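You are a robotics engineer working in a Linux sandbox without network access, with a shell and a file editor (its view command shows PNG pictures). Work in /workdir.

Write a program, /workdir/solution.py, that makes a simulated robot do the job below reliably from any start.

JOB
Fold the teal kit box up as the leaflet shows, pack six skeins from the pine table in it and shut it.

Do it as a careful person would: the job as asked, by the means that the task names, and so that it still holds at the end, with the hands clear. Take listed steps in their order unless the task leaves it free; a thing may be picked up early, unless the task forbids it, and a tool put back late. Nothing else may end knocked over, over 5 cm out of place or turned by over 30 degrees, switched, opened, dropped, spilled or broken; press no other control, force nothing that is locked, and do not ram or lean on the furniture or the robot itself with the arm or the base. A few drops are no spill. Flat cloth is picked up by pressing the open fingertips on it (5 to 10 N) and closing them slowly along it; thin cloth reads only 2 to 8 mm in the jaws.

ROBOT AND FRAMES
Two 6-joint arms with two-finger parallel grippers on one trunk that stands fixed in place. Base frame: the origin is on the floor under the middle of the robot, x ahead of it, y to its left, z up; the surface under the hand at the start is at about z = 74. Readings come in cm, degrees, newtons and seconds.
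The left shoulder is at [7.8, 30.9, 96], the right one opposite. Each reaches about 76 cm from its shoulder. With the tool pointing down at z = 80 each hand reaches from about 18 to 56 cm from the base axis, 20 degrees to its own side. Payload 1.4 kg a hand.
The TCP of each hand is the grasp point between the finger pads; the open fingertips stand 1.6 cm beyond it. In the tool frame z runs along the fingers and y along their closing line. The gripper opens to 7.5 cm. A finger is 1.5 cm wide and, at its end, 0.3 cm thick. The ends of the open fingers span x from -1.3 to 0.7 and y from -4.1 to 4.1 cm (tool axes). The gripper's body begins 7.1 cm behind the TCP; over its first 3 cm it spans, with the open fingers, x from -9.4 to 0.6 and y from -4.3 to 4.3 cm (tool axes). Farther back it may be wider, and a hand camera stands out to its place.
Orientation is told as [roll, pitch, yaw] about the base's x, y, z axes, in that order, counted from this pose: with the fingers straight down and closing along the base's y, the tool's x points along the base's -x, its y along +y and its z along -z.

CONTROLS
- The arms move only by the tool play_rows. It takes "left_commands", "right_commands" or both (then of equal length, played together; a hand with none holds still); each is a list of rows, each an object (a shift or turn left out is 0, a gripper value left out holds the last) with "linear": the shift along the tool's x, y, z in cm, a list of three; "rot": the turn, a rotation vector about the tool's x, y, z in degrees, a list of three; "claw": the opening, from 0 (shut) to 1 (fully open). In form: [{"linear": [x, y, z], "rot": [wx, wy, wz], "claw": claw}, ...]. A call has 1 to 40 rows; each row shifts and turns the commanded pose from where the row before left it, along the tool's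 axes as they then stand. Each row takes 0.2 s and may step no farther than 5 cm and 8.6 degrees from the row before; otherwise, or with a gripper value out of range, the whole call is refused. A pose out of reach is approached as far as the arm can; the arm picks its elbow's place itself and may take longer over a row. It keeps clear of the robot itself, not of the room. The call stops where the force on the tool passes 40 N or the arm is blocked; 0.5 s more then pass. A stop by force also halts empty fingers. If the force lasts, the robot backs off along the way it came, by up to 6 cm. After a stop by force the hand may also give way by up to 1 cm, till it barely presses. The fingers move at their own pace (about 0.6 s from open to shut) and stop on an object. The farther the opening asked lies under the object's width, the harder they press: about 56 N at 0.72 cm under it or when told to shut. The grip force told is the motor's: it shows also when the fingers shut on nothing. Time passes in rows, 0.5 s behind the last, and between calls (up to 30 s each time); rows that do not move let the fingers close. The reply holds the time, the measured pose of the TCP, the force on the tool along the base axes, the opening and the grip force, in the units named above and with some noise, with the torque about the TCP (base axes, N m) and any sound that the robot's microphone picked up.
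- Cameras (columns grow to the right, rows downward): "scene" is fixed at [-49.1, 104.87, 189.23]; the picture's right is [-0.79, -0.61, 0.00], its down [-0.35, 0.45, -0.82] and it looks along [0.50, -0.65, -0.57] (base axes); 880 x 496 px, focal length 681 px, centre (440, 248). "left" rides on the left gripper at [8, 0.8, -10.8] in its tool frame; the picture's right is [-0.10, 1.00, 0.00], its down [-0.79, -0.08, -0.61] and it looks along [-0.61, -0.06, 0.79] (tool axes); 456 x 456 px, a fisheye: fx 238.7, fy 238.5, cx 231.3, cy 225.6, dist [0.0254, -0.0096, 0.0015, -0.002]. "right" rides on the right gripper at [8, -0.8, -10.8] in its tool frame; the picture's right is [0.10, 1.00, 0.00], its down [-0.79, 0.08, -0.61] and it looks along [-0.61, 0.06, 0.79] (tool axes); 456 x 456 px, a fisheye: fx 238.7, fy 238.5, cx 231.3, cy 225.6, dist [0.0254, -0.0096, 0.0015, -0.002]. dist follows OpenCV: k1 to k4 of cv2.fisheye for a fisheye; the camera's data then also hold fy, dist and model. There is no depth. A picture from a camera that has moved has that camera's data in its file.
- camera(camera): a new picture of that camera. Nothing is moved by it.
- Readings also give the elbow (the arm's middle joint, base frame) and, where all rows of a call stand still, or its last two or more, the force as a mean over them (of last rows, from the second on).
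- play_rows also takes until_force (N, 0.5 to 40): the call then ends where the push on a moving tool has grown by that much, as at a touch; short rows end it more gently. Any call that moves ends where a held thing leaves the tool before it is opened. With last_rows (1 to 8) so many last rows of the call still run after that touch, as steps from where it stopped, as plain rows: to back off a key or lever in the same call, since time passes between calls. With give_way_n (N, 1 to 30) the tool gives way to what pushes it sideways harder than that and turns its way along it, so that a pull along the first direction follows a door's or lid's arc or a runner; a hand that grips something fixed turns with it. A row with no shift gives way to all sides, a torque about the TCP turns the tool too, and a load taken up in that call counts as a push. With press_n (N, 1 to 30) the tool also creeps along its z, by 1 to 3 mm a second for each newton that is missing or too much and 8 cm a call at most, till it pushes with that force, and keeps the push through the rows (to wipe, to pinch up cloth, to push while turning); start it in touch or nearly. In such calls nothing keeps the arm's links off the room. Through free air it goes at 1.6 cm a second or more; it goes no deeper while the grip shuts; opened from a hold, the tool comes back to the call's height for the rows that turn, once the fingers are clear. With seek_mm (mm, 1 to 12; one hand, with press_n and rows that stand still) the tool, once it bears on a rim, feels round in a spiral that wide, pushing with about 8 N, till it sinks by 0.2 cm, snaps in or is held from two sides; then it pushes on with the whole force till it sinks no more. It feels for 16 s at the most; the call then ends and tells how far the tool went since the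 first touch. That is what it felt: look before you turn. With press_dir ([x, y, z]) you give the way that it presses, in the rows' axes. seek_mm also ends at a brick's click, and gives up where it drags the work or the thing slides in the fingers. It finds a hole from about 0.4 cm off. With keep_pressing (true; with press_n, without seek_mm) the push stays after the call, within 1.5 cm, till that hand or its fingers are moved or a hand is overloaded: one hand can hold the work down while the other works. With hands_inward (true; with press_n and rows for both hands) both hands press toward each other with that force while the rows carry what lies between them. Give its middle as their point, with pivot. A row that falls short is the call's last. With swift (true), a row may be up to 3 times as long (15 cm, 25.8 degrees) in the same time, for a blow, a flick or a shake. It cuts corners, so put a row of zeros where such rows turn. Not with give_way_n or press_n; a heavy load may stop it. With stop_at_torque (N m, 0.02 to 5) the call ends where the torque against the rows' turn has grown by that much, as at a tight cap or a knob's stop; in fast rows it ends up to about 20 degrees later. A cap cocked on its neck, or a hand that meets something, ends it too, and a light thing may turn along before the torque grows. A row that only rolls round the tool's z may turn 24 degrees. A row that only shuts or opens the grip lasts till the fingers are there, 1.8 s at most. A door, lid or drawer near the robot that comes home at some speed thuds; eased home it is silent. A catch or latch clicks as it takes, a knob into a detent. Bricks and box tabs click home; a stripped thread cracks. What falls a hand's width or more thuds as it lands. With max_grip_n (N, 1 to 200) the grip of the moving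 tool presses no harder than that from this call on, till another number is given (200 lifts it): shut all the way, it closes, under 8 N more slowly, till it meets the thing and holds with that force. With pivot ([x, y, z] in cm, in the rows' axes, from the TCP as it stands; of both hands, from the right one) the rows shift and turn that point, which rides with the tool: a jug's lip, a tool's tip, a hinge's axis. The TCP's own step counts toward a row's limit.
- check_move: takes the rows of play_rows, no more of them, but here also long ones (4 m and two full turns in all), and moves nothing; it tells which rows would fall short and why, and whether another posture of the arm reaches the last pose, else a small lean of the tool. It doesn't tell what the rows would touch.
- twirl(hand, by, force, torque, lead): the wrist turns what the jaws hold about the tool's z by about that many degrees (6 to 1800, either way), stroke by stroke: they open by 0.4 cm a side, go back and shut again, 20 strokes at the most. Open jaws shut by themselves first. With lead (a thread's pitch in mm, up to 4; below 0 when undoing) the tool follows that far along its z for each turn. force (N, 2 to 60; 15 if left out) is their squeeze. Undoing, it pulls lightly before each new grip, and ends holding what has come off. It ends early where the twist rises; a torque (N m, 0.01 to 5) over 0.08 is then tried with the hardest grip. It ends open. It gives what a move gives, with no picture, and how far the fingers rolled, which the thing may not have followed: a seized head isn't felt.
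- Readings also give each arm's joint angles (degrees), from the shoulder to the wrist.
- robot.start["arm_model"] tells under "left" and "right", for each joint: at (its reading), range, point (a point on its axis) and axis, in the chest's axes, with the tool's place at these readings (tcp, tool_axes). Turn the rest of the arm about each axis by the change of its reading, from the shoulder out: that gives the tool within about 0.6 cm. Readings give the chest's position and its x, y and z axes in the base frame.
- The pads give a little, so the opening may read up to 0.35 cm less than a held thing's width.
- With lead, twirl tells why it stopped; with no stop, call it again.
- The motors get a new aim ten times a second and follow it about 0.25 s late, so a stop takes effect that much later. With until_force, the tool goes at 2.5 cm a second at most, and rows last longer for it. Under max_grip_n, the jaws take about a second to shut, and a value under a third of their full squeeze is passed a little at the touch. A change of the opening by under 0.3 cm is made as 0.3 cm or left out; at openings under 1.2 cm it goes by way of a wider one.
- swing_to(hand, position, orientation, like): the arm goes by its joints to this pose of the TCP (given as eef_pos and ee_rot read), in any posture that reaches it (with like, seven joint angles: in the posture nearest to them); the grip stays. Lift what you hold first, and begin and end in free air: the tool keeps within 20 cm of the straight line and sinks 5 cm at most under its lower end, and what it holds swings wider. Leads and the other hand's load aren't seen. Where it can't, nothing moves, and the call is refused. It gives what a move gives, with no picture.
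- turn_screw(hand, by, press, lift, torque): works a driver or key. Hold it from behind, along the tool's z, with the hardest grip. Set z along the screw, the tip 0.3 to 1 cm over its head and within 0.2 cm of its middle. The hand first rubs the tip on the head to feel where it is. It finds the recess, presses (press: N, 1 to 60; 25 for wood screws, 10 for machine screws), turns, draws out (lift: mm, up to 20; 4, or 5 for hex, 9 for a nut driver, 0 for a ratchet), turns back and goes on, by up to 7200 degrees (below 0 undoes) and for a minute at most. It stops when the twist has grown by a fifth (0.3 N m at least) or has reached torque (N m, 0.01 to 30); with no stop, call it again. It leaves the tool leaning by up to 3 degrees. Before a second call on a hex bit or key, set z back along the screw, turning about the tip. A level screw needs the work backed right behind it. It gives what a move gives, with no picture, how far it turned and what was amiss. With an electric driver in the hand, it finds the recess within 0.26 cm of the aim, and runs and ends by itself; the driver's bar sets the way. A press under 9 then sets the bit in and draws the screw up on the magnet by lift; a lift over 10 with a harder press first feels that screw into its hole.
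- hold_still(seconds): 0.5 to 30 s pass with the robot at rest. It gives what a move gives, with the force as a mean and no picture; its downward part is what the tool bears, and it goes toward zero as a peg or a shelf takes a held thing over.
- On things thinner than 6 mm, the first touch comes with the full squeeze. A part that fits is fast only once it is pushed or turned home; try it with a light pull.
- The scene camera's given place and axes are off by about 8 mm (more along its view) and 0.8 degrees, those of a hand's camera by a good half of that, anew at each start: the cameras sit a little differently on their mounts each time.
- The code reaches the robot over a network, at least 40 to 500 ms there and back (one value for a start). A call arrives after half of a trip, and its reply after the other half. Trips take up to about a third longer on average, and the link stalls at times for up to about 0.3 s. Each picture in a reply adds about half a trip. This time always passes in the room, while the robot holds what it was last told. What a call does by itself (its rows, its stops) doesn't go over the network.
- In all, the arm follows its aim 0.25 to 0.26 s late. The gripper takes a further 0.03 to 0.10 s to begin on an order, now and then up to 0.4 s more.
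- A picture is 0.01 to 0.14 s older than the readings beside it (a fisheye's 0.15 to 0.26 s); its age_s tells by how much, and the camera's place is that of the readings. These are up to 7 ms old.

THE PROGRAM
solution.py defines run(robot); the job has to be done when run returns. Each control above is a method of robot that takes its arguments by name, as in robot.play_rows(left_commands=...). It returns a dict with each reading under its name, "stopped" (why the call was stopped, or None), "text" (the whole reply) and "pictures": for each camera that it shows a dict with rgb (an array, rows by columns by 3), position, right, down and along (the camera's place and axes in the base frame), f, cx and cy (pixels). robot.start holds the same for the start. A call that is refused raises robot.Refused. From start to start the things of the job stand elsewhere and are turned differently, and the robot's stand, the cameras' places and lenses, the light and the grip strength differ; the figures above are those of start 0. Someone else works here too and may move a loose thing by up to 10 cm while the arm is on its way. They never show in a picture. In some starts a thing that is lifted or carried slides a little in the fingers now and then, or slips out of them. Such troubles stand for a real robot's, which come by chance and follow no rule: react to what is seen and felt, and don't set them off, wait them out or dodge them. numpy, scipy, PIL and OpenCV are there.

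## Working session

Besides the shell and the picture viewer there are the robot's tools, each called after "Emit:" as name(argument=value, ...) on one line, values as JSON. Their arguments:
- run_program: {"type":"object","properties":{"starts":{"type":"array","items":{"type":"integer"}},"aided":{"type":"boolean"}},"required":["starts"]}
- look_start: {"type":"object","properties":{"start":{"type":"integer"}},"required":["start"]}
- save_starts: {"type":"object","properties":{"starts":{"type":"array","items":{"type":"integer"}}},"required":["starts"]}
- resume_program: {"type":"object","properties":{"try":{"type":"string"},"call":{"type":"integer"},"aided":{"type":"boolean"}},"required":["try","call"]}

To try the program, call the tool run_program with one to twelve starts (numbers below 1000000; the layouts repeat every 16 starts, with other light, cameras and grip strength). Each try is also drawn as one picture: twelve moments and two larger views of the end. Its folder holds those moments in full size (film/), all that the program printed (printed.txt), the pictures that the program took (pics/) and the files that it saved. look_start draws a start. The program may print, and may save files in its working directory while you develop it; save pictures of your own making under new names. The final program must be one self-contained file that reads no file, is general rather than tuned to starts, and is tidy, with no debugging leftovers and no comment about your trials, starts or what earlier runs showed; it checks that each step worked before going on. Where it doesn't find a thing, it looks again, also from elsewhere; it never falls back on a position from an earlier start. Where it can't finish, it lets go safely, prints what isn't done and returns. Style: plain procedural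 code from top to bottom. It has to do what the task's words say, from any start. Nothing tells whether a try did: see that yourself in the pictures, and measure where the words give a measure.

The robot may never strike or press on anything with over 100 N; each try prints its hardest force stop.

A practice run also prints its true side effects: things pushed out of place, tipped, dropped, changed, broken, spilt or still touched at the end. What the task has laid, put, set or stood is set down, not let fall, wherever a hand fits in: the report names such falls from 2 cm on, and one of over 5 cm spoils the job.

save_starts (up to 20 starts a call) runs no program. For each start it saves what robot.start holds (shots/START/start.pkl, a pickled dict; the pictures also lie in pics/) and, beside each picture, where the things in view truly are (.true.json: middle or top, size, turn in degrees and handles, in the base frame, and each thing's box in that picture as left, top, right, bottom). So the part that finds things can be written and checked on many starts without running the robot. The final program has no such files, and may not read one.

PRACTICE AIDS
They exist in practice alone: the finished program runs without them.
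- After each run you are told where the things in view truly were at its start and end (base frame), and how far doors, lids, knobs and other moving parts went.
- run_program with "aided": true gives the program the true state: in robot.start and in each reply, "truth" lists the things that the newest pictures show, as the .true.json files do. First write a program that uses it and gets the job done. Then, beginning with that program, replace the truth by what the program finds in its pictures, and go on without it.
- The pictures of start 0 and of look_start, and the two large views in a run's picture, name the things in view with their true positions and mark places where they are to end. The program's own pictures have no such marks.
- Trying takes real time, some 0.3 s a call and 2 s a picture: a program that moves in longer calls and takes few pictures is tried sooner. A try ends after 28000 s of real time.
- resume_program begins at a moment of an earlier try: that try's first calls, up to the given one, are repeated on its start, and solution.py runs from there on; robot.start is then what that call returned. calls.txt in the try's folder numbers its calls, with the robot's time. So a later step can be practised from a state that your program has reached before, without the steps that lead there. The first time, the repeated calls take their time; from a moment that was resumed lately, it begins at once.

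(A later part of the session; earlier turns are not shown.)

Emit:
run_program(starts=[47,49,50,51,52,53,54,55,56,57,58,59], aided=true)

```text
start 47: the program ran to its end; ended at 1303 s after 739 calls; force stops 0; side effects: none; picture: runs/085_start47/film.png
truly, at the start (base frame, cm): teal kit box middle [43.9, 3.3, 74.1], turned -80.0 degrees; skein middle [49.0, -23.9, 75.3], turned 23.0 degrees; teal kit box inside top [44.1, 3.3, 74.3], turned -80.0 degrees; skein middle [55.5, 25.9, 75.3], turned -87.0 degrees; skein middle [38.5, -22.6, 75.3], turned -45.0 degrees; skein middle [34.8, 25.8, 75.3], turned 178.0 degrees; skein middle [29.4, -16.7, 75.3], turned -39.0 degrees; skein middle [44.5, 26.0, 75.3], turned -138.0 degrees; leaf pair middle [32.5, 47.0, 79.5], turned 0.0 degrees; leaf pair middle [32.5, 52.2, 79.5], turned 0.0 degrees; leaf pair middle [32.5, 41.8, 79.5], turned 0.0 degrees; long flipper middle [29.2, -58.0, 74.9], turned -94.0 degrees; leaf pair middle [32.5, 57.4, 79.5], turned 0.0 degrees; leaf stand middle [32.5, 52.2, 75.5], turned -90.0 degrees; short flipper middle [38.6, -57.7, 75.0], turned -87.0 degrees; leaf pair middle [32.5, 62.6, 79.5], turned 0.0 degrees
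truly, at the end (base frame, cm): teal kit box inside top [33.8, 0.6, 74.3], turned -90.0 degrees; leaf pair middle [32.5, 41.8, 79.5], turned 0.0 degrees; teal kit box left side middle [33.7, 10.3, 76.5], turned to 89.5 degrees (shut 90.0, open 0.0); teal kit box left lid wing middle [34.2, 9.7, 76.9], turned to 94.2 degrees (shut 90.0, open 0.0); teal kit box right side middle [33.6, -9.1, 76.5], turned to 89.5 degrees (shut 90.0, open 0.0); teal kit box right lid wing middle [34.0, -8.5, 76.9], turned to 93.6 degrees (shut 90.0, open 0.0); leaf pair middle [32.5, 47.0, 79.5], turned 0.0 degrees; leaf pair middle [32.5, 52.2, 79.5], turned 0.0 degrees; teal kit box lid middle [34.4, 0.6, 78.7], turned to 93.9 degrees (shut 90.0, open 0.0); teal kit box wall top middle [27.1, 0.7, 78.9], turned to 80.2 degrees (shut 90.0, open 0.0); teal kit box lid flap middle [27.9, 0.7, 76.6], turned to 85.8 degrees (shut 90.0, open 0.0); teal kit box inner wall middle [27.4, 0.7, 76.7], turned to 98.8 degrees (shut 90.0, open 0.0); leaf stand middle [32.5, 52.2, 75.5], turned -90.0 degrees; teal kit box front wall middle [26.7, 0.7, 76.5], turned to 89.5 degrees (shut 90.0, open 0.0); teal kit box back wall middle [40.7, 0.6, 76.5], turned to 87.4 degrees (shut 90.0, open 0.0); leaf pair middle [32.5, 57.4, 79.5], turned 0.0 degrees
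truly, parts that move: teal kit box left front ear turns from 90 (shut) to 0 (open) degrees: -0 at the start, -76.1 to 151.4 on the way, 89.6 at the end; teal kit box left side turns from 90 (shut) to 0 (open) degrees: 0 at the start, 0 to 160 on the way, 89.5 at the end; teal kit box left back ear turns from 90 (shut) to 0 (open) degrees: 0 at the start, -76 to 151.1 on the way, 89.4 at the end; teal kit box right front ear turns from 90 (shut) to 0 (open) degrees: -0 at the start, -76.1 to 151.1 on the way, 89.6 at the end; teal kit box right side turns from 90 (shut) to 0 (open) degrees: 0 at the start, 0 to 160 on the way, 89.5 at the end; teal kit box front wall turns from 90 (shut) to 0 (open) degrees: -0 at the start, -0 to 90.6 on the way, 89.5 at the end; teal kit box wall top turns from 90 (shut) to 0 (open) degrees: -0 at the start, -0.4 to 98.3 on the way, 80.2 at the end; teal kit box inner wall turns from 90 (shut) to 0 (open) degrees: -0 at the start, -0 to 111.6 on the way, 98.8 at the end

start 49: the program ran to its end; ended at 607 s after 373 calls; force stops 0; side effects: none; picture: runs/085_start49/film.png
truly, at the start (base frame, cm): teal kit box middle [37.3, -3.4, 74.1], turned -81.0 degrees; skein middle [36.5, 20.0, 75.3], turned -168.0 degrees; teal kit box inside top [37.4, -3.4, 74.3], turned -81.0 degrees; skein middle [45.1, 20.4, 75.3], turned -124.0 degrees; skein middle [57.9, 20.7, 75.3], turned -76.0 degrees; skein middle [52.0, -22.5, 75.3], turned 23.0 degrees; skein middle [36.9, -27.2, 75.3], turned -85.0 degrees; skein middle [44.2, -25.5, 75.3], turned -23.0 degrees; leaf pair middle [32.5, 47.2, 79.5], turned 0.0 degrees; leaf pair middle [32.5, 42.0, 79.5], turned 0.0 degrees; teal kit box right side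 middle [39.1, -15.3, 74.1], turned to 0.0 degrees (shut 90.0, open 0.0); teal kit box right front ear middle [29.7, -16.7, 74.1], turned to -0.0 degrees (shut 90.0, open 0.0); leaf pair middle [32.5, 52.4, 79.5], turned 0.0 degrees; leaf pair middle [32.5, 36.8, 79.5], turned 0.0 degrees; leaf stand middle [32.5, 47.2, 75.5], turned -90.0 degrees; leaf pair middle [32.5, 57.6, 79.5], turned 0.0 degrees
truly, at the end (base frame, cm): teal kit box middle [41.1, 0.8, 74.2], turned -89.0 degrees; skein middle [29.5, 23.9, 75.3], turned -170.0 degrees; teal kit box inside top [41.3, 0.9, 74.3], turned -89.0 degrees; skein middle [37.0, 23.9, 75.3], turned -124.0 degrees; skein middle [43.8, 23.8, 75.3], turned -76.0 degrees; skein middle [52.0, -22.5, 75.3], turned 23.0 degrees; skein middle [36.9, -27.2, 75.3], turned -85.0 degrees; skein middle [44.2, -25.5, 75.3], turned -23.0 degrees; leaf pair middle [32.5, 36.8, 79.5], turned 0.0 degrees; leaf pair middle [32.5, 42.0, 79.5], turned 0.0 degrees; teal kit box left side middle [40.9, 10.5, 76.5], turned to 89.8 degrees (shut 90.0, open 0.0); leaf pair middle [32.5, 47.2, 79.5], turned 0.0 degrees; teal kit box left front ear middle [34.2, 7.5, 76.5], turned to 87.0 degrees (shut 90.0, open 0.0); teal kit box right side middle [41.3, -9.0, 76.5], turned to 85.2 degrees (shut 90.0, open 0.0); teal kit box right front ear middle [34.6, -6.2, 76.7], turned to 89.1 degrees (shut 90.0, open 0.0); leaf stand middle [32.5, 47.2, 75.5], turned -90.0 degrees
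truly, parts that move: teal kit box right side turns from 90 (shut) to 0 (open) degrees: 0 at the start, 0 to 160.6 on the way, 85.2 at the end; teal kit box right front ear turns from 90 (shut) to 0 (open) degrees: -0 at the start, -77.9 to 151.1 on the way, 89.1 at the end; teal kit box right back ear turns from 90 (shut) to 0 (open) degrees: 0 at the start, -77.8 to 0 on the way, -43.5 at the end; teal kit box front wall turns from 90 (shut) to 0 (open) degrees: -0 at the start, -0 to 90.6 on the way, 16.9 at the end; teal kit box wall top turns from 90 (shut) to 0 (open) degrees: -0 at the start, -0 to 98.1 on the way, 43.1 at the end; teal kit box left side turns from 90 (shut) to 0 (open) degrees: 0 at the start, 0 to 160 on the way, 89.8 at the end; teal kit box left front ear turns from 90 (shut) to 0 (open) degrees: -0 at the start, -76 to 150.1 on the way, 87 at the end; teal kit box left back ear turns from 90 (shut) to 0 (open) degrees: 0 at the start, -75.9 to 0.1 on the way, -42.2 at the end
GAVE UP GiveUp('the left back ear is not folded in')

start 50: the program ran to its end; ended at 1322 s after 803 calls; force stops 0; side effects: none; picture: runs/085_start50/film.png
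truly, at the start (base frame, cm): teal kit box middle [32.5, -4.9, 74.1], turned -97.0 degrees; skein middle [47.7, -28.4, 75.3], turned -8.0 degrees; teal kit box inside top [32.6, -4.9, 74.3], turned -97.0 degrees; skein middle [41.2, 15.8, 75.3], turned -141.0 degrees; skein middle [27.2, -29.0, 75.3], turned -44.0 degrees; skein middle [32.3, 14.8, 75.3], turned -171.0 degrees; skein middle [62.3, 9.3, 75.3], turned -82.0 degrees; skein middle [36.8, -28.5, 75.3], turned -7.0 degrees; leaf pair middle [27.5, 42.2, 79.5], turned 0.0 degrees; leaf pair middle [27.5, 47.4, 79.5], turned 0.0 degrees; leaf pair middle [27.5, 37.0, 79.5], turned 0.0 degrees; teal kit box right back ear middle [40.1, -17.9, 74.1], turned to 0.0 degrees (shut 90.0, open 0.0); leaf pair middle [27.5, 52.6, 79.5], turned 0.0 degrees; teal kit box right side middle [30.9, -16.8, 74.1], turned to 0.0 degrees (shut 90.0, open 0.0); leaf pair middle [27.5, 31.8, 79.5], turned 0.0 degrees; leaf stand middle [27.5, 42.2, 75.5], turned -90.0 degrees
truly, at the end (base frame, cm): teal kit box inside top [33.9, -0.1, 74.3], turned -90.0 degrees; leaf pair middle [27.5, 31.8, 79.5], turned 0.0 degrees; leaf pair middle [27.5, 37.0, 79.5], turned 0.0 degrees; leaf pair middle [27.5, 42.2, 79.5], turned 0.0 degrees; teal kit box left side middle [33.7, 9.6, 76.5], turned to 89.5 degrees (shut 90.0, open 0.0); teal kit box right side middle [33.7, -9.7, 76.5], turned to 89.4 degrees (shut 90.0, open 0.0); teal kit box left lid wing middle [34.1, 9.1, 76.9], turned to 90.9 degrees (shut 90.0, open 0.0); teal kit box right lid wing middle [34.2, -9.1, 76.9], turned to 94.1 degrees (shut 90.0, open 0.0); leaf stand middle [27.5, 42.2, 75.5], turned -90.0 degrees; leaf pair middle [27.5, 47.4, 79.5],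 turned 0.0 degrees; leaf pair middle [27.5, 52.6, 79.5], turned 0.0 degrees; teal kit box lid middle [34.4, -0.1, 78.7], turned to 94.0 degrees (shut 90.0, open 0.0); teal kit box wall top middle [27.1, -0.1, 78.9], turned to 79.4 degrees (shut 90.0, open 0.0); teal kit box lid flap middle [27.9, -0.1, 76.6], turned to 85.7 degrees (shut 90.0, open 0.0); teal kit box inner wall middle [27.5, -0.1, 76.7], turned to 99.6 degrees (shut 90.0, open 0.0); teal kit box front wall middle [26.8, -0.1, 76.5], turned to 89.5 degrees (shut 90.0, open 0.0)
truly, parts that move: teal kit box right back ear turns from 90 (shut) to 0 (open) degrees: 0 at the start, -76.4 to 151 on the way, 89.5 at the end; teal kit box right side turns from 90 (shut) to 0 (open) degrees: 0 at the start, 0 to 160.1 on the way, 89.4 at the end; teal kit box right lid wing turns from 90 (shut) to 0 (open) degrees: 0 at the start, -1.3 to 161 on the way, 94.1 at the end; teal kit box right front ear turns from 90 (shut) to 0 (open) degrees: -0 at the start, -76.4 to 151.1 on the way, 89.6 at the end; teal kit box left side turns from 90 (shut) to 0 (open) degrees: 0 at the start, 0 to 160.5 on the way, 89.5 at the end; teal kit box left back ear turns from 90 (shut) to 0 (open) degrees: 0 at the start, -77.6 to 151.8 on the way, 89.4 at the end; teal kit box back wall turns from 90 (shut) to 0 (open) degrees: -0 at the start, -0.8 to 90.5 on the way, 87.4 at the end; teal kit box left front ear turns from 90 (shut) to 0 (open) degrees: -0 at the start, -77.7 to 150.5 on the way, 89.6 at the end

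start 51: the program ran to its end; ended at 1317 s after 772 calls; force stops 0; side effects: none; picture: runs/085_start51/film.png
truly, at the start (base frame, cm): teal kit box middle [39.6, -1.9, 74.1], turned -110.0 degrees; skein middle [29.2, -20.4, 75.3], turned -94.0 degrees; teal kit box inside top [39.7, -1.9, 74.3], turned -110.0 degrees; skein middle [50.9, -26.3, 75.3], turned 29.0 degrees; skein middle [28.3, 20.6, 75.3], turned -148.0 degrees; skein middle [40.6, -24.9, 75.3], turned -34.0 degrees; skein middle [48.2, 21.3, 75.3], turned -133.0 degrees; skein middle [69.5, 10.7, 75.3], turned -111.0 degrees; teal kit box left front ear middle [34.6, 12.6, 74.1], turned to -0.0 degrees (shut 90.0, open 0.0); teal kit box inner wall middle [25.8, 3.0, 74.1], turned to -0.0 degrees (shut 90.0, open 0.0); teal kit box wall top middle [28.3, 2.1, 74.1], turned to -0.0 degrees (shut 90.0, open 0.0); teal kit box front wall middle [30.8, 1.2, 74.1], turned to -0.0 degrees (shut 90.0, open 0.0); teal kit box left side middle [43.6, 9.4, 74.1], turned to 0.0 degrees (shut 90.0, open 0.0); teal kit box right front ear middle [26.6, -10.0, 74.1], turned to -0.0 degrees (shut 90.0, open 0.0); teal kit box right side middle [35.5, -13.2, 74.1], turned to 0.0 degrees (shut 90.0, open 0.0); leaf pair middle [32.5, 36.8, 79.5], turned 0.0 degrees
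truly, at the end (base frame, cm): teal kit box inside top [34.1, 0.5, 74.3], turned -89.0 degrees; leaf pair middle [32.5, 36.8, 79.5], turned 0.0 degrees; leaf pair middle [32.5, 42.0, 79.5], turned 0.0 degrees; teal kit box left side middle [33.8, 10.2, 76.5], turned to 89.5 degrees (shut 90.0, open 0.0); teal kit box left lid wing middle [34.3, 9.7, 76.9], turned to 90.9 degrees (shut 90.0, open 0.0); teal kit box right side middle [34.1, -9.1, 76.5], turned to 89.5 degrees (shut 90.0, open 0.0); teal kit box right lid wing middle [34.6, -8.6, 76.9], turned to 92.4 degrees (shut 90.0, open 0.0); leaf pair middle [32.5, 47.2, 79.5], turned 0.0 degrees; leaf stand middle [32.5, 47.2, 75.5], turned -90.0 degrees; leaf pair middle [32.5, 52.4, 79.5], turned 0.0 degrees; teal kit box lid middle [34.7, 0.5, 78.7], turned to 94.1 degrees (shut 90.0, open 0.0); teal kit box wall top middle [27.4, 0.4, 78.9], turned to 81.1 degrees (shut 90.0, open 0.0); teal kit box lid flap middle [28.2, 0.4, 76.6], turned to 85.5 degrees (shut 90.0, open 0.0); teal kit box inner wall middle [27.7, 0.4, 76.6], turned to 97.9 degrees (shut 90.0, open 0.0); teal kit box front wall middle [27.0, 0.4, 76.5], turned to 89.5 degrees (shut 90.0, open 0.0); teal kit box back wall middle [41.0, 0.6, 76.5], turned to 87.4 degrees (shut 90.0, open 0.0)
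truly, parts that move: teal kit box left front ear turns from 90 (shut) to 0 (open) degrees: -0 at the start, -76.6 to 150.8 on the way, 89.6 at the end; teal kit box inner wall turns from 90 (shut) to 0 (open) degrees: -0 at the start, -0 to 109.5 on the way, 97.9 at the end; teal kit box wall top turns from 90 (shut) to 0 (open) degrees: -0 at the start, -0.3 to 98.3 on the way, 81.1 at the end; teal kit box front wall turns from 90 (shut) to 0 (open) degrees: -0 at the start, -0 to 90.6 on the way, 89.5 at the end; teal kit box left side turns from 90 (shut) to 0 (open) degrees: 0 at the start, 0 to 160.2 on the way, 89.5 at the end; teal kit box right front ear turns from 90 (shut) to 0 (open) degrees: -0 at the start, -76.2 to 151.7 on the way, 89.6 at the end; teal kit box right side turns from 90 (shut) to 0 (open) degrees: 0 at the start, 0 to 160 on the way, 89.5 at the end; teal kit box right back ear turns from 90 (shut) to 0 (open) degrees: 0 at the start, -76.2 to 150.2 on the way, 89.5 at the end

start 52: the program ran to its end; ended at 1501 s after 836 calls; force stops 0; side effects: none; picture: runs/085_start52/film.png
truly, at the start (base frame, cm): teal kit box middle [41.4, -5.2, 74.1], turned -118.0 degrees; skein middle [61.7, 10.8, 75.3], turned -101.0 degrees; teal kit box inside top [41.6, -5.3, 74.3], turned -118.0 degrees; skein middle [39.4, -27.3, 75.3], turned -83.0 degrees; skein middle [64.7, 3.4, 75.3], turned -172.0 degrees; skein middle [47.4, -33.9, 75.3], turned -48.0 degrees; skein middle [56.2, -31.9, 75.3], turned 17.0 degrees; skein middle [45.4, 17.5, 75.3], turned 161.0 degrees; leaf pair middle [37.5, 42.2, 79.5], turned 0.0 degrees; leaf pair middle [37.5, 37.0, 79.5], turned 0.0 degrees; leaf pair middle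 [37.5, 47.4, 79.5], turned 0.0 degrees; leaf pair middle [37.5, 31.8, 79.5], turned 0.0 degrees; leaf pair middle [37.5, 52.6, 79.5], turned 0.0 degrees; leaf stand middle [37.5, 42.2, 75.5], turned -90.0 degrees; white planter middle [49.5, 54.5, 76.7], turned -90.0 degrees; long flipper middle [34.2, -68.0, 74.9], turned -94.0 degrees
truly, at the end (base frame, cm): teal kit box inside top [34.4, 0.8, 74.3], turned -89.0 degrees; leaf pair middle [37.5, 31.8, 79.5], turned 0.0 degrees; leaf pair middle [37.5, 37.0, 79.5], turned 0.0 degrees; leaf pair middle [37.5, 42.2, 79.5], turned 0.0 degrees; teal kit box left side middle [34.1, 10.4, 76.5], turned to 89.6 degrees (shut 90.0, open 0.0); teal kit box left lid wing middle [34.6, 9.8, 76.8], turned to 95.4 degrees (shut 90.0, open 0.0); leaf stand middle [37.5, 42.2, 75.5], turned -90.0 degrees; teal kit box right side middle [34.3, -8.9, 76.5], turned to 90.2 degrees (shut 90.0, open 0.0); leaf pair middle [37.5, 47.4, 79.5], turned 0.0 degrees; teal kit box lid middle [34.9, 0.8, 78.6], turned to 94.6 degrees (shut 90.0, open 0.0); teal kit box wall top middle [27.6, 0.7, 78.9], turned to 81.0 degrees (shut 90.0, open 0.0); leaf pair middle [37.5, 52.6, 79.5], turned 0.0 degrees; teal kit box inner wall middle [28.0, 0.7, 76.6], turned to 98.1 degrees (shut 90.0, open 0.0); teal kit box lid flap middle [28.5, 0.7, 76.5], turned to 85.0 degrees (shut 90.0, open 0.0); teal kit box front wall middle [27.3, 0.7, 76.5], turned to 89.5 degrees (shut 90.0, open 0.0); teal kit box back wall middle [41.2, 0.8, 76.5], turned to 87.5 degrees (shut 90.0, open 0.0)
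truly, parts that move: teal kit box left front ear turns from 90 (shut) to 0 (open) degrees: -0 at the start, -74.3 to 151.3 on the way, 89.6 at the end; teal kit box inner wall turns from 90 (shut) to 0 (open) degrees: -0 at the start, -0 to 111.5 on the way, 98.1 at the end; teal kit box right side turns from 90 (shut) to 0 (open) degrees: 0 at the start, 0 to 159.5 on the way, 90.2 at the end; teal kit box right back ear turns from 90 (shut) to 0 (open) degrees: 0 at the start, -74.5 to 151.9 on the way, 89.4 at the end; teal kit box right front ear turns from 90 (shut) to 0 (open) degrees: -0 at the start, -74.6 to 150.8 on the way, 89.6 at the end; teal kit box left side turns from 90 (shut) to 0 (open) degrees: 0 at the start, 0 to 159.5 on the way, 89.6 at the end; teal kit box front wall turns from 90 (shut) to 0 (open) degrees: -0 at the start, -0 to 90.6 on the way, 89.5 at the end; teal kit box wall top turns from 90 (shut) to 0 (open) degrees: -0 at the start, -0 to 98.6 on the way, 81 at the end

start 53: the program ran to its end; ended at 1338 s after 795 calls; force stops 0; side effects: none; picture: runs/085_start53/film.png
truly, at the start (base frame, cm): teal kit box middle [47.1, -2.3, 74.1], turned -88.0 degrees; skein middle [30.9, 13.0, 75.3], turned 147.0 degrees; teal kit box inside top [47.2, -2.3, 74.3], turned -88.0 degrees; skein middle [44.4, 17.7, 75.3], turned -140.0 degrees; skein middle [52.2, -22.7, 75.3], turned 16.0 degrees; skein middle [38.3, -24.4, 75.3], turned -21.0 degrees; skein middle [28.9, -29.2, 75.3], turned -46.0 degrees; skein middle [53.7, 18.0, 75.3], turned -116.0 degrees; teal kit box left front ear middle [37.2, 9.3, 74.1], turned to -0.0 degrees (shut 90.0, open 0.0); teal kit box inner wall middle [32.5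, -2.8, 74.1], turned to 0.0 degrees (shut 90.0, open 0.0); teal kit box wall top middle [35.1, -2.7, 74.1], turned to -0.0 degrees (shut 90.0, open 0.0); teal kit box front wall middle [37.8, -2.6, 74.1], turned to -0.0 degrees (shut 90.0, open 0.0); teal kit box left side middle [46.6, 9.7, 74.1], turned to 0.0 degrees (shut 90.0, open 0.0); teal kit box right front ear middle [38.0, -14.6, 74.1], turned to -0.0 degrees (shut 90.0, open 0.0); leaf pair middle [32.5, 31.8, 79.5], turned 0.0 degrees; teal kit box right side middle [47.5, -14.3, 74.1], turned to 0.0 degrees (shut 90.0, open 0.0)
truly, at the end (base frame, cm): teal kit box inside top [34.1, 1.2, 74.3], turned -90.0 degrees; leaf pair middle [32.5, 31.8, 79.5], turned 0.0 degrees; leaf pair middle [32.5, 37.0, 79.5], turned 0.0 degrees; leaf pair middle [32.5, 42.2, 79.5], turned 0.0 degrees; teal kit box left side middle [34.0, 10.8, 76.5], turned to 89.7 degrees (shut 90.0, open 0.0); teal kit box left lid wing middle [34.5, 10.3, 76.7], turned to 93.8 degrees (shut 90.0, open 0.0); leaf stand middle [32.5, 42.2, 75.5], turned -90.0 degrees; teal kit box right side middle [33.9, -8.5, 76.5], turned to 89.8 degrees (shut 90.0, open 0.0); leaf pair middle [32.5, 47.4, 79.5], turned 0.0 degrees; teal kit box wall top middle [27.3, 1.2, 78.9], turned to 80.4 degrees (shut 90.0, open 0.0); teal kit box lid middle [34.6, 1.2, 78.5], turned to 95.4 degrees (shut 90.0, open 0.0); leaf pair middle [32.5, 52.6, 79.5], turned 0.0 degrees; teal kit box inner wall middle [27.7, 1.2, 76.7], turned to 98.6 degrees (shut 90.0, open 0.0); teal kit box lid flap middle [28.2, 1.2, 76.3], turned to 84.3 degrees (shut 90.0, open 0.0); teal kit box front wall middle [27.0, 1.2, 76.5], turned to 89.5 degrees (shut 90.0, open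 0.0); teal kit box back wall middle [41.0, 1.1, 76.5], turned to 87.5 degrees (shut 90.0, open 0.0)
truly, parts that move: teal kit box left front ear turns from 90 (shut) to 0 (open) degrees: -0 at the start, -77.1 to 150.7 on the way, 89.6 at the end; teal kit box inner wall turns from 90 (shut) to 0 (open) degrees: 0 at the start, 0 to 111.7 on the way, 98.6 at the end; teal kit box wall top turns from 90 (shut) to 0 (open) degrees: -0 at the start, -0.4 to 98.3 on the way, 80.4 at the end; teal kit box front wall turns from 90 (shut) to 0 (open) degrees: -0 at the start, -0 to 90.6 on the way, 89.5 at the end; teal kit box left side turns from 90 (shut) to 0 (open) degrees: 0 at the start, 0 to 160.3 on the way, 89.7 at the end; teal kit box right front ear turns from 90 (shut) to 0 (open) degrees: -0 at the start, -75 to 150.6 on the way, 89.6 at the end; teal kit box right side turns from 90 (shut) to 0 (open) degrees: 0 at the start, 0 to 159.7 on the way, 89.8 at the end; teal kit box left back ear turns from 90 (shut) to 0 (open) degrees: 0 at the start, -77 to 151.4 on the way, 89.8 at the end

start 54: the program ran to its end; ended at 1385 s after 833 calls; force stops 0; side effects: none; picture: runs/085_start54/film.png
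truly, at the start (base frame, cm): teal kit box middle [32.4, -3.8, 74.1], turned -96.0 degrees; skein middle [61.5, 10.8, 75.3], turned -134.0 degrees; teal kit box inside top [32.6, -3.8, 74.3], turned -96.0 degrees; skein middle [39.5, -28.5, 75.3], turned -20.0 degrees; skein middle [29.8, 15.1, 75.3], turned 171.0 degrees; skein middle [31.6, -27.8, 75.3], turned -54.0 degrees; skein middle [42.7, 17.7, 75.3], turned -147.0 degrees; skein middle [47.1, -33.2, 75.3], turned 12.0 degrees; leaf pair middle [27.5, 42.2, 79.5], turned 0.0 degrees; leaf pair middle [27.5, 47.4, 79.5], turned 0.0 degrees; leaf pair middle [27.5, 37.0, 79.5], turned 0.0 degrees; leaf pair middle [27.5, 52.6, 79.5], turned 0.0 degrees; leaf stand middle [27.5, 42.2, 75.5], turned -90.0 degrees; leaf pair middle [27.5, 31.8, 79.5], turned 0.0 degrees; white planter middle [39.5, 54.5, 76.7], turned -90.0 degrees; teal kit box right side middle [31.1, -15.7, 74.1], turned to 0.0 degrees (shut 90.0, open 0.0)
truly, at the end (base frame, cm): teal kit box inside top [34.0, -0.2, 74.3], turned -90.0 degrees; leaf pair middle [27.5, 31.8, 79.5], turned 0.0 degrees; leaf pair middle [27.5, 37.0, 79.5], turned 0.0 degrees; leaf pair middle [27.5, 42.2, 79.5], turned 0.0 degrees; teal kit box left side middle [33.7, 9.5, 76.5], turned to 90.2 degrees (shut 90.0, open 0.0); teal kit box right side middle [33.9, -9.8, 76.5], turned to 90.5 degrees (shut 90.0, open 0.0); teal kit box left lid wing middle [34.2, 8.9, 76.8], turned to 94.0 degrees (shut 90.0, open 0.0); leaf stand middle [27.5, 42.2, 75.5], turned -90.0 degrees; leaf pair middle [27.5, 47.4, 79.5], turned 0.0 degrees; leaf pair middle [27.5, 52.6, 79.5], turned 0.0 degrees; teal kit box lid middle [34.5, -0.2, 78.6], turned to 94.7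 degrees (shut 90.0, open 0.0); teal kit box wall top middle [27.2, -0.2, 78.9], turned to 80.7 degrees (shut 90.0, open 0.0); teal kit box inner wall middle [27.6, -0.2, 76.7], turned to 98.3 degrees (shut 90.0, open 0.0); teal kit box lid flap middle [28.0, -0.2, 76.4], turned to 84.9 degrees (shut 90.0, open 0.0); teal kit box front wall middle [26.8, -0.2, 76.5], turned to 89.5 degrees (shut 90.0, open 0.0); teal kit box back wall middle [40.8, -0.1, 76.5], turned to 87.5 degrees (shut 90.0, open 0.0)
truly, parts that move: teal kit box right side turns from 90 (shut) to 0 (open) degrees: 0 at the start, 0 to 160.1 on the way, 90.5 at the end; teal kit box left side turns from 90 (shut) to 0 (open) degrees: 0 at the start, 0 to 160.5 on the way, 90.2 at the end; teal kit box right front ear turns from 90 (shut) to 0 (open) degrees: -0 at the start, -76.6 to 151 on the way, 89.6 at the end; teal kit box right back ear turns from 90 (shut) to 0 (open) degrees: 0 at the start, -76.5 to 150.5 on the way, 89.4 at the end; teal kit box left back ear turns from 90 (shut) to 0 (open) degrees: 0 at the start, -77.6 to 151.1 on the way, 89.4 at the end; teal kit box back wall turns from 90 (shut) to 0 (open) degrees: -0 at the start, -1 to 90.5 on the way, 87.5 at the end; teal kit box left front ear turns from 90 (shut) to 0 (open) degrees: -0 at the start, -77.7 to 151.4 on the way, 89.6 at the end; teal kit box left lid wing turns from 90 (shut) to 0 (open) degrees: 0 at the start, -0.6 to 160.3 on the way, 94 at the end

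start 55: the program ran to its end; ended at 1333 s after 785 calls; force stops 0; side effects: none; picture: runs/085_start55/film.png
truly, at the start (base frame, cm): teal kit box middle [38.8, 3.0, 74.1], turned -88.0 degrees; skein middle [23.3, -20.6, 75.3], turned -82.0 degrees; teal kit box inside top [39.0, 3.0, 74.3], turned -88.0 degrees; skein middle [47.6, 26.2, 75.3], turned -132.0 degrees; skein middle [30.4, 23.2, 75.3], turned -168.0 degrees; skein middle [47.4, -24.0, 75.3], turned 50.0 degrees; skein middle [39.3, 24.1, 75.3], turned -139.0 degrees; skein middle [30.8, -19.7, 75.3], turned -31.0 degrees; teal kit box left front ear middle [29.0, 14.7, 74.1], turned to -0.0 degrees (shut 90.0, open 0.0); teal kit box right front ear middle [29.7, -9.3, 74.1], turned to -0.0 degrees (shut 90.0, open 0.0); teal kit box right side middle [39.2, -9.0, 74.1], turned to 0.0 degrees (shut 90.0, open 0.0); teal kit box left side middle [38.5, 15.0, 74.1], turned to 0.0 degrees (shut 90.0, open 0.0); teal kit box front wall middle [29.5, 2.7, 74.1], turned to -0.0 degrees (shut 90.0, open 0.0); teal kit box wall top middle [26.8, 2.7, 74.1], turned to -0.0 degrees (shut 90.0, open 0.0); teal kit box inner wall middle [24.2, 2.6, 74.1], turned to -0.0 degrees (shut 90.0, open 0.0); teal kit box right back ear middle [48.4, -8.7, 74.1], turned to 0.0 degrees (shut 90.0, open 0.0)
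truly, at the end (base frame, cm): teal kit box inside top [34.1, 1.0, 74.3], turned -92.0 degrees; leaf pair middle [27.5, 41.8, 79.5], turned 0.0 degrees; teal kit box left side middle [34.2, 10.6, 76.5], turned to 89.6 degrees (shut 90.0, open 0.0); teal kit box left lid wing middle [34.7, 10.1, 76.8], turned to 90.7 degrees (shut 90.0, open 0.0); teal kit box right side middle [33.7, -8.7, 76.5], turned to 89.9 degrees (shut 90.0, open 0.0); leaf pair middle [27.5, 47.0, 79.5], turned 0.0 degrees; teal kit box wall top middle [27.3, 1.2, 78.9], turned to 80.5 degrees (shut 90.0, open 0.0); teal kit box lid middle [34.6, 1.0, 78.6], turned to 94.7 degrees (shut 90.0, open 0.0); leaf pair middle [27.5, 52.2, 79.5], turned 0.0 degrees; teal kit box inner wall middle [27.7, 1.2, 76.7], turned to 98.5 degrees (shut 90.0, open 0.0); teal kit box lid flap middle [28.2, 1.1, 76.4], turned to 84.9 degrees (shut 90.0, open 0.0); teal kit box front wall middle [27.0, 1.2, 76.5], turned to 89.5 degrees (shut 90.0, open 0.0); leaf stand middle [27.5, 52.2, 75.5], turned -90.0 degrees; teal kit box back wall middle [40.9, 0.8, 76.5], turned to 87.5 degrees (shut 90.0, open 0.0); leaf pair middle [27.5, 57.4, 79.5], turned 0.0 degrees; leaflet middle [63.8, -39.0, 87.3], turned -92.0 degrees
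truly, parts that move: teal kit box left front ear turns from 90 (shut) to 0 (open) degrees: -0 at the start, -76 to 150.6 on the way, 89.6 at the end; teal kit box right front ear turns from 90 (shut) to 0 (open) degrees: -0 at the start, -76.2 to 151.1 on the way, 89.6 at the end; teal kit box right side turns from 90 (shut) to 0 (open) degrees: 0 at the start, 0 to 160 on the way, 89.9 at the end; teal kit box left side turns from 90 (shut) to 0 (open) degrees: 0 at the start, 0 to 160 on the way, 89.6 at the end; teal kit box front wall turns from 90 (shut) to 0 (open) degrees: -0 at the start, -0 to 90.6 on the way, 89.5 at the end; teal kit box wall top turns from 90 (shut) to 0 (open) degrees: -0 at the start, -0.4 to 98.3 on the way, 80.5 at the end; teal kit box inner wall turns from 90 (shut) to 0 (open) degrees: -0 at the start, -0 to 111.9 on the way, 98.5 at the end; teal kit box right back ear turns from 90 (shut) to 0 (open) degrees: 0 at the start, -76.1 to 150.9 on the way, 89.4 at the end

start 56: the program ran to its end; ended at 1666 s after 802 calls; force stops 0; side effects: none; picture: runs/085_start56/film.png
truly, at the start (base frame, cm): teal kit box middle [36.8, -2.6, 74.1], turned -85.0 degrees; skein middle [54.0, 17.4, 75.3], turned -85.0 degrees; teal kit box inside top [37.0, -2.6, 74.3], turned -85.0 degrees; skein middle [35.5, -32.7, 75.3], turned -12.0 degrees; skein middle [46.3, -30.7, 75.3], turned 2.0 degrees; skein middle [27.8, -30.8, 75.3], turned -63.0 degrees; skein middle [44.5, 14.6, 75.4], turned -140.0 degrees; skein middle [35.1, 17.0, 75.3], turned -178.0 degrees; leaf pair middle [27.5, 42.2, 79.5], turned 0.0 degrees; leaf pair middle [27.5, 47.4, 79.5], turned 0.0 degrees; leaf pair middle [27.5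, 37.0, 79.5], turned 0.0 degrees; leaf pair middle [27.5, 52.6, 79.5], turned 0.0 degrees; leaf stand middle [27.5, 42.2, 75.5], turned -90.0 degrees; leaf pair middle [27.5, 31.8, 79.5], turned 0.0 degrees; teal kit box right side middle [37.9, -14.6, 74.1], turned to 0.0 degrees (shut 90.0, open 0.0); teal kit box right front ear middle [28.5, -15.5, 74.1], turned to -0.0 degrees (shut 90.0, open 0.0)
truly, at the end (base frame, cm): teal kit box inside top [34.2, 0.9, 74.3], turned -90.0 degrees; leaf pair middle [27.5, 31.8, 79.5], turned 0.0 degrees; leaf pair middle [27.5, 37.0, 79.5], turned 0.0 degrees; leaf pair middle [27.5, 42.2, 79.5], turned 0.0 degrees; teal kit box left side middle [34.1, 10.6, 76.5], turned to 89.7 degrees (shut 90.0, open 0.0); teal kit box left lid wing middle [34.5, 10.0, 76.8], turned to 93.9 degrees (shut 90.0, open 0.0); leaf stand middle [27.5, 42.2, 75.5], turned -90.0 degrees; teal kit box right side middle [33.9, -8.8, 76.5], turned to 89.5 degrees (shut 90.0, open 0.0); leaf pair middle [27.5, 47.4, 79.5], turned 0.0 degrees; teal kit box wall top middle [27.4, 1.0, 78.9], turned to 80.8 degrees (shut 90.0, open 0.0); teal kit box lid middle [34.7, 0.9, 78.6], turned to 94.6 degrees (shut 90.0, open 0.0); leaf pair middle [27.5, 52.6, 79.5], turned 0.0 degrees; teal kit box inner wall middle [27.8, 1.0, 76.6], turned to 98.2 degrees (shut 90.0, open 0.0); teal kit box lid flap middle [28.2, 0.9, 76.5], turned to 85.1 degrees (shut 90.0, open 0.0); teal kit box front wall middle [27.1, 1.0, 76.5], turned to 89.5 degrees (shut 90.0, open 0.0); teal kit box back wall middle [41.0, 0.9, 76.5], turned to 87.5 degrees (shut 90.0, open 0.0)
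truly, parts that move: teal kit box right side turns from 90 (shut) to 0 (open) degrees: 0 at the start, 0 to 160.3 on the way, 89.5 at the end; teal kit box right front ear turns from 90 (shut) to 0 (open) degrees: -0 at the start, -77 to 150.7 on the way, 89.6 at the end; teal kit box right back ear turns from 90 (shut) to 0 (open) degrees: 0 at the start, -77 to 151.1 on the way, 89.4 at the end; teal kit box left side turns from 90 (shut) to 0 (open) degrees: -0 at the start, -0 to 159.7 on the way, 89.7 at the end; teal kit box left back ear turns from 90 (shut) to 0 (open) degrees: -0 at the start, -75.1 to 151.1 on the way, 89.4 at the end; teal kit box back wall turns from 90 (shut) to 0 (open) degrees: 0 at the start, -0.9 to 90.5 on the way, 87.5 at the end; teal kit box left front ear turns from 90 (shut) to 0 (open) degrees: -0 at the start, -75.2 to 151.3 on the way, 89.6 at the end; teal kit box front wall turns from 90 (shut) to 0 (open) degrees: -0 at the start, -0 to 90.6 on the way, 89.5 at the end

start 57: the program ran to its end; ended at 1371 s after 850 calls; force stops 0; side effects: none; picture: runs/085_start57/film.png
truly, at the start (base frame, cm): teal kit box middle [46.7, -0.7, 74.1], turned -90.0 degrees; skein middle [46.6, 21.4, 75.3], turned -173.0 degrees; teal kit box inside top [46.8, -0.7, 74.3], turned -90.0 degrees; skein middle [35.9, -21.1, 75.3], turned -96.0 degrees; skein middle [64.6, 22.0, 75.3], turned -119.0 degrees; skein middle [41.5, -27.6, 75.3], turned 1.0 degrees; skein middle [54.9, 18.9, 75.3], turned -139.0 degrees; skein middle [49.8, -30.9, 75.3], turned 54.0 degrees; leaf pair middle [37.5, 47.2, 79.5], turned 0.0 degrees; leaf pair middle [37.5, 42.0, 79.5], turned 0.0 degrees; leaf pair middle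 [37.5, 52.4, 79.5], turned 0.0 degrees; leaf pair middle [37.5, 36.8, 79.5], turned 0.0 degrees; leaf stand middle [37.5, 47.2, 75.5], turned -90.0 degrees; leaf pair middle [37.5, 57.6, 79.5], turned 0.0 degrees; long flipper middle [34.2, -63.0, 74.9], turned -94.0 degrees; white planter middle [49.5, 59.5, 76.7], turned -90.0 degrees
truly, at the end (base frame, cm): teal kit box inside top [33.9, 1.0, 74.3], turned -90.0 degrees; leaf pair middle [37.5, 36.8, 79.5], turned 0.0 degrees; leaf pair middle [37.5, 42.0, 79.5], turned 0.0 degrees; teal kit box left side middle [33.7, 10.7, 76.5], turned to 89.8 degrees (shut 90.0, open 0.0); teal kit box left lid wing middle [34.2, 10.1, 76.8], turned to 93.9 degrees (shut 90.0, open 0.0); teal kit box right side middle [33.8, -8.6, 76.5], turned to 90.5 degrees (shut 90.0, open 0.0); leaf pair middle [37.5, 47.2, 79.5], turned 0.0 degrees; leaf stand middle [37.5, 47.2, 75.5], turned -90.0 degrees; teal kit box lid middle [34.5, 1.0, 78.6], turned to 94.7 degrees (shut 90.0, open 0.0); teal kit box wall top middle [27.2, 1.0, 78.9], turned to 80.2 degrees (shut 90.0, open 0.0); leaf pair middle [37.5, 52.4, 79.5], turned 0.0 degrees; teal kit box inner wall middle [27.5, 1.0, 76.7], turned to 98.8 degrees (shut 90.0, open 0.0); teal kit box lid flap middle [28.0, 1.0, 76.4], turned to 85.0 degrees (shut 90.0, open 0.0); teal kit box front wall middle [26.8, 1.0, 76.5], turned to 89.5 degrees (shut 90.0, open 0.0); teal kit box back wall middle [40.8, 1.1, 76.5], turned to 87.5 degrees (shut 90.0, open 0.0); leaf pair middle [37.5, 57.6, 79.5], turned 0.0 degrees
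truly, parts that move: teal kit box left front ear turns from 90 (shut) to 0 (open) degrees: -0 at the start, -75.8 to 151.3 on the way, 89.6 at the end; teal kit box left side turns from 90 (shut) to 0 (open) degrees: 0 at the start, 0 to 159.9 on the way, 89.8 at the end; teal kit box right front ear turns from 90 (shut) to 0 (open) degrees: -0 at the start, -73.8 to 150.9 on the way, 89.6 at the end; teal kit box right side turns from 90 (shut) to 0 (open) degrees: 0 at the start, 0 to 159.3 on the way, 90.5 at the end; teal kit box front wall turns from 90 (shut) to 0 (open) degrees: -0 at the start, -0 to 90.6 on the way, 89.5 at the end; teal kit box wall top turns from 90 (shut) to 0 (open) degrees: -0 at the start, -0.6 to 98.1 on the way, 80.2 at the end; teal kit box inner wall turns from 90 (shut) to 0 (open) degrees: -0 at the start, -0.1 to 110.5 on the way, 98.8 at the end; teal kit box left back ear turns from 90 (shut) to 0 (open) degrees: 0 at the start, -75.7 to 150.7 on the way, 89.4 at the end

start 58: the program ran to its end; ended at 1417 s after 764 calls; force stops 0; side effects: none; picture: runs/085_start58/film.png
truly, at the start (base frame, cm): teal kit box middle [31.9, 6.9, 74.1], turned -95.0 degrees; skein middle [36.8, -20.1, 75.3], turned -7.0 degrees; teal kit box inside top [32.1, 6.9, 74.3], turned -95.0 degrees; skein middle [44.7, -22.2, 75.3], turned 25.0 degrees; skein middle [36.6, 27.1, 75.3], turned 170.0 degrees; skein middle [44.9, 26.3, 75.3], turned -143.0 degrees; skein middle [55.1, 25.4, 75.3], turned -120.0 degrees; skein middle [21.8, -16.5, 75.3], turned -42.0 degrees; teal kit box right side middle [30.8, -5.0, 74.1], turned to 0.0 degrees (shut 90.0, open 0.0); teal kit box right back ear middle [40.0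, -5.9, 74.1], turned to 0.0 degrees (shut 90.0, open 0.0); teal kit box right front ear middle [21.3, -4.1, 74.1], turned to -0.0 degrees (shut 90.0, open 0.0); leaf pair middle [27.5, 47.0, 79.5], turned 0.0 degrees; leaf pair middle [27.5, 52.2, 79.5], turned 0.0 degrees; leaf pair middle [27.5, 41.8, 79.5], turned 0.0 degrees; leaf pair middle [27.5, 57.4, 79.5], turned 0.0 degrees; teal kit box back wall middle [41.2, 6.1, 74.1], turned to -0.0 degrees (shut 90.0, open 0.0)
truly, at the end (base frame, cm): teal kit box inside top [34.3, 1.5, 74.3], turned -92.0 degrees; leaf pair middle [27.5, 41.8, 79.5], turned 0.0 degrees; teal kit box left lid wing middle [34.9, 10.6, 77.0], turned to 90.7 degrees (shut 90.0, open 0.0); teal kit box left side middle [34.5, 11.1, 76.5], turned to 90.7 degrees (shut 90.0, open 0.0); teal kit box right side middle [33.7, -8.2, 76.5], turned to 90.1 degrees (shut 90.0, open 0.0); teal kit box right lid wing middle [34.2, -7.6, 77.0], turned to 95.1 degrees (shut 90.0, open 0.0); leaf pair middle [27.5, 47.0, 79.5], turned 0.0 degrees; teal kit box wall top middle [27.5, 1.7, 78.9], turned to 80.7 degrees (shut 90.0, open 0.0); teal kit box lid middle [34.8, 1.4, 78.8], turned to 93.4 degrees (shut 90.0, open 0.0); leaf pair middle [27.5, 52.2, 79.5], turned 0.0 degrees; teal kit box lid flap middle [28.3, 1.7, 76.7], turned to 86.2 degrees (shut 90.0, open 0.0); teal kit box inner wall middle [27.9, 1.7, 76.6], turned to 98.3 degrees (shut 90.0, open 0.0); teal kit box front wall middle [27.2, 1.8, 76.5], turned to 89.5 degrees (shut 90.0, open 0.0); leaf stand middle [27.5, 52.2, 75.5], turned -90.0 degrees; teal kit box back wall middle [41.1, 1.2, 76.5], turned to 87.4 degrees (shut 90.0, open 0.0); leaflet middle [63.0, -35.3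, 87.3], turned -87.0 degrees
truly, parts that move: teal kit box right side turns from 90 (shut) to 0 (open) degrees: 0 at the start, 0 to 160 on the way, 90.1 at the end; teal kit box right back ear turns from 90 (shut) to 0 (open) degrees: 0 at the start, -76.1 to 151.3 on the way, 89.4 at the end; teal kit box right front ear turns from 90 (shut) to 0 (open) degrees: -0 at the start, -76.1 to 150.7 on the way, 89.6 at the end; teal kit box back wall turns from 90 (shut) to 0 (open) degrees: -0 at the start, -1 to 90.5 on the way, 87.4 at the end; teal kit box left side turns from 90 (shut) to 0 (open) degrees: 0 at the start, 0 to 160 on the way, 90.7 at the end; teal kit box left front ear turns from 90 (shut) to 0 (open) degrees: -0 at the start, -76.1 to 150.6 on the way, 89.6 at the end; teal kit box left back ear turns from 90 (shut) to 0 (open) degrees: 0 at the start, -76 to 151.3 on the way, 89.4 at the end; teal kit box front wall turns from 90 (shut) to 0 (open) degrees: -0 at the start, -0 to 90.6 on the way, 89.5 at the end

start 59: the program ran to its end; ended at 1322 s after 827 calls; force stops 0; side effects: none; picture: runs/085_start59/film.png
truly, at the start (base frame, cm): teal kit box middle [37.2, 6.8, 74.1], turned -91.0 degrees; skein middle [50.5, 26.8, 75.3], turned -84.0 degrees; teal kit box inside top [37.4, 6.8, 74.3], turned -91.0 degrees; skein middle [27.3, -16.4, 75.3], turned -53.0 degrees; skein middle [38.5, -15.7, 75.3], turned -5.0 degrees; skein middle [48.7, -16.3, 75.3], turned 33.0 degrees; skein middle [30.5, 31.8, 75.3], turned 164.0 degrees; skein middle [39.3, 32.1, 75.3], turned -128.0 degrees; teal kit box left side middle [37.4, 18.8, 74.1], turned to 0.0 degrees (shut 90.0, open 0.0); short flipper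 middle [33.6, -52.7, 75.0], turned -87.0 degrees; turtle tail middle [42.5, -50.8, 74.8], turned -90.0 degrees; teal kit box left back ear middle [46.7, 18.6, 74.1], turned to 0.0 degrees (shut 90.0, open 0.0); teal kit box left front ear middle [28.0, 19.0, 74.1], turned to -0.0 degrees (shut 90.0, open 0.0); long flipper middle [24.2, -53.0, 74.9], turned -94.0 degrees; teal kit box back wall middle [46.5, 6.6, 74.1], turned to -0.0 degrees (shut 90.0, open 0.0); teal kit box left lid wing middle [55.7, 17.4, 74.1], turned to 0.0 degrees (shut 90.0, open 0.0)
truly, at the end (base frame, cm): teal kit box inside top [34.3, 5.8, 74.3], turned -93.0 degrees; teal kit box left side middle [34.6, 15.4, 76.5], turned to 89.8 degrees (shut 90.0, open 0.0); teal kit box left lid wing middle [35.1, 14.8, 76.8], turned to 93.0 degrees (shut 90.0, open 0.0); teal kit box wall top middle [27.5, 6.1, 78.9], turned to 80.5 degrees (shut 90.0, open 0.0); leaf pair middle [27.5, 46.8, 79.5], turned 0.0 degrees; teal kit box lid middle [34.8, 5.7, 78.6], turned to 94.9 degrees (shut 90.0, open 0.0); teal kit box inner wall middle [27.9, 6.1, 76.7], turned to 98.5 degrees (shut 90.0, open 0.0); teal kit box lid flap middle [28.3, 6.1, 76.4], turned to 84.8 degrees (shut 90.0, open 0.0); teal kit box front wall middle [27.2, 6.1, 76.5], turned to 89.5 degrees (shut 90.0, open 0.0); teal kit box back wall middle [41.1, 5.4, 76.5], turned to 87.6 degrees (shut 90.0, open 0.0); teal kit box right side middle [33.6, -3.9, 76.5], turned to 89.6 degrees (shut 90.0, open 0.0); leaf pair middle [27.5, 52.0, 79.5], turned 0.0 degrees; turtle tail middle [42.5, -50.8, 74.8], turned -90.0 degrees; short flipper middle [33.6, -52.7, 75.0], turned -87.0 degrees; leaflet middle [64.0, -32.2, 87.3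], turned -91.0 degrees; long flipper middle [24.2, -53.0, 74.9], turned -94.0 degrees
truly, parts that move: teal kit box left side turns from 90 (shut) to 0 (open) degrees: 0 at the start, 0 to 159.5 on the way, 89.8 at the end; teal kit box left back ear turns from 90 (shut) to 0 (open) degrees: 0 at the start, -74.2 to 151.7 on the way, 89.4 at the end; teal kit box left front ear turns from 90 (shut) to 0 (open) degrees: -0 at the start, -74.3 to 150.6 on the way, 89.6 at the end; teal kit box back wall turns from 90 (shut) to 0 (open) degrees: -0 at the start, -1 to 90.5 on the way, 87.6 at the end; teal kit box left lid wing turns from 90 (shut) to 0 (open) degrees: 0 at the start, -1.9 to 159.6 on the way, 93 at the end; teal kit box front wall turns from 90 (shut) to 0 (open) degrees: -0 at the start, -0 to 90.6 on the way, 89.5 at the end; teal kit box wall top turns from 90 (shut) to 0 (open) degrees: -0 at the start, -0 to 98.5 on the way, 80.5 at the end; teal kit box inner wall turns from 90 (shut) to 0 (open) degrees: -0 at the start, -0 to 109.9 on the way, 98.5 at the end
```

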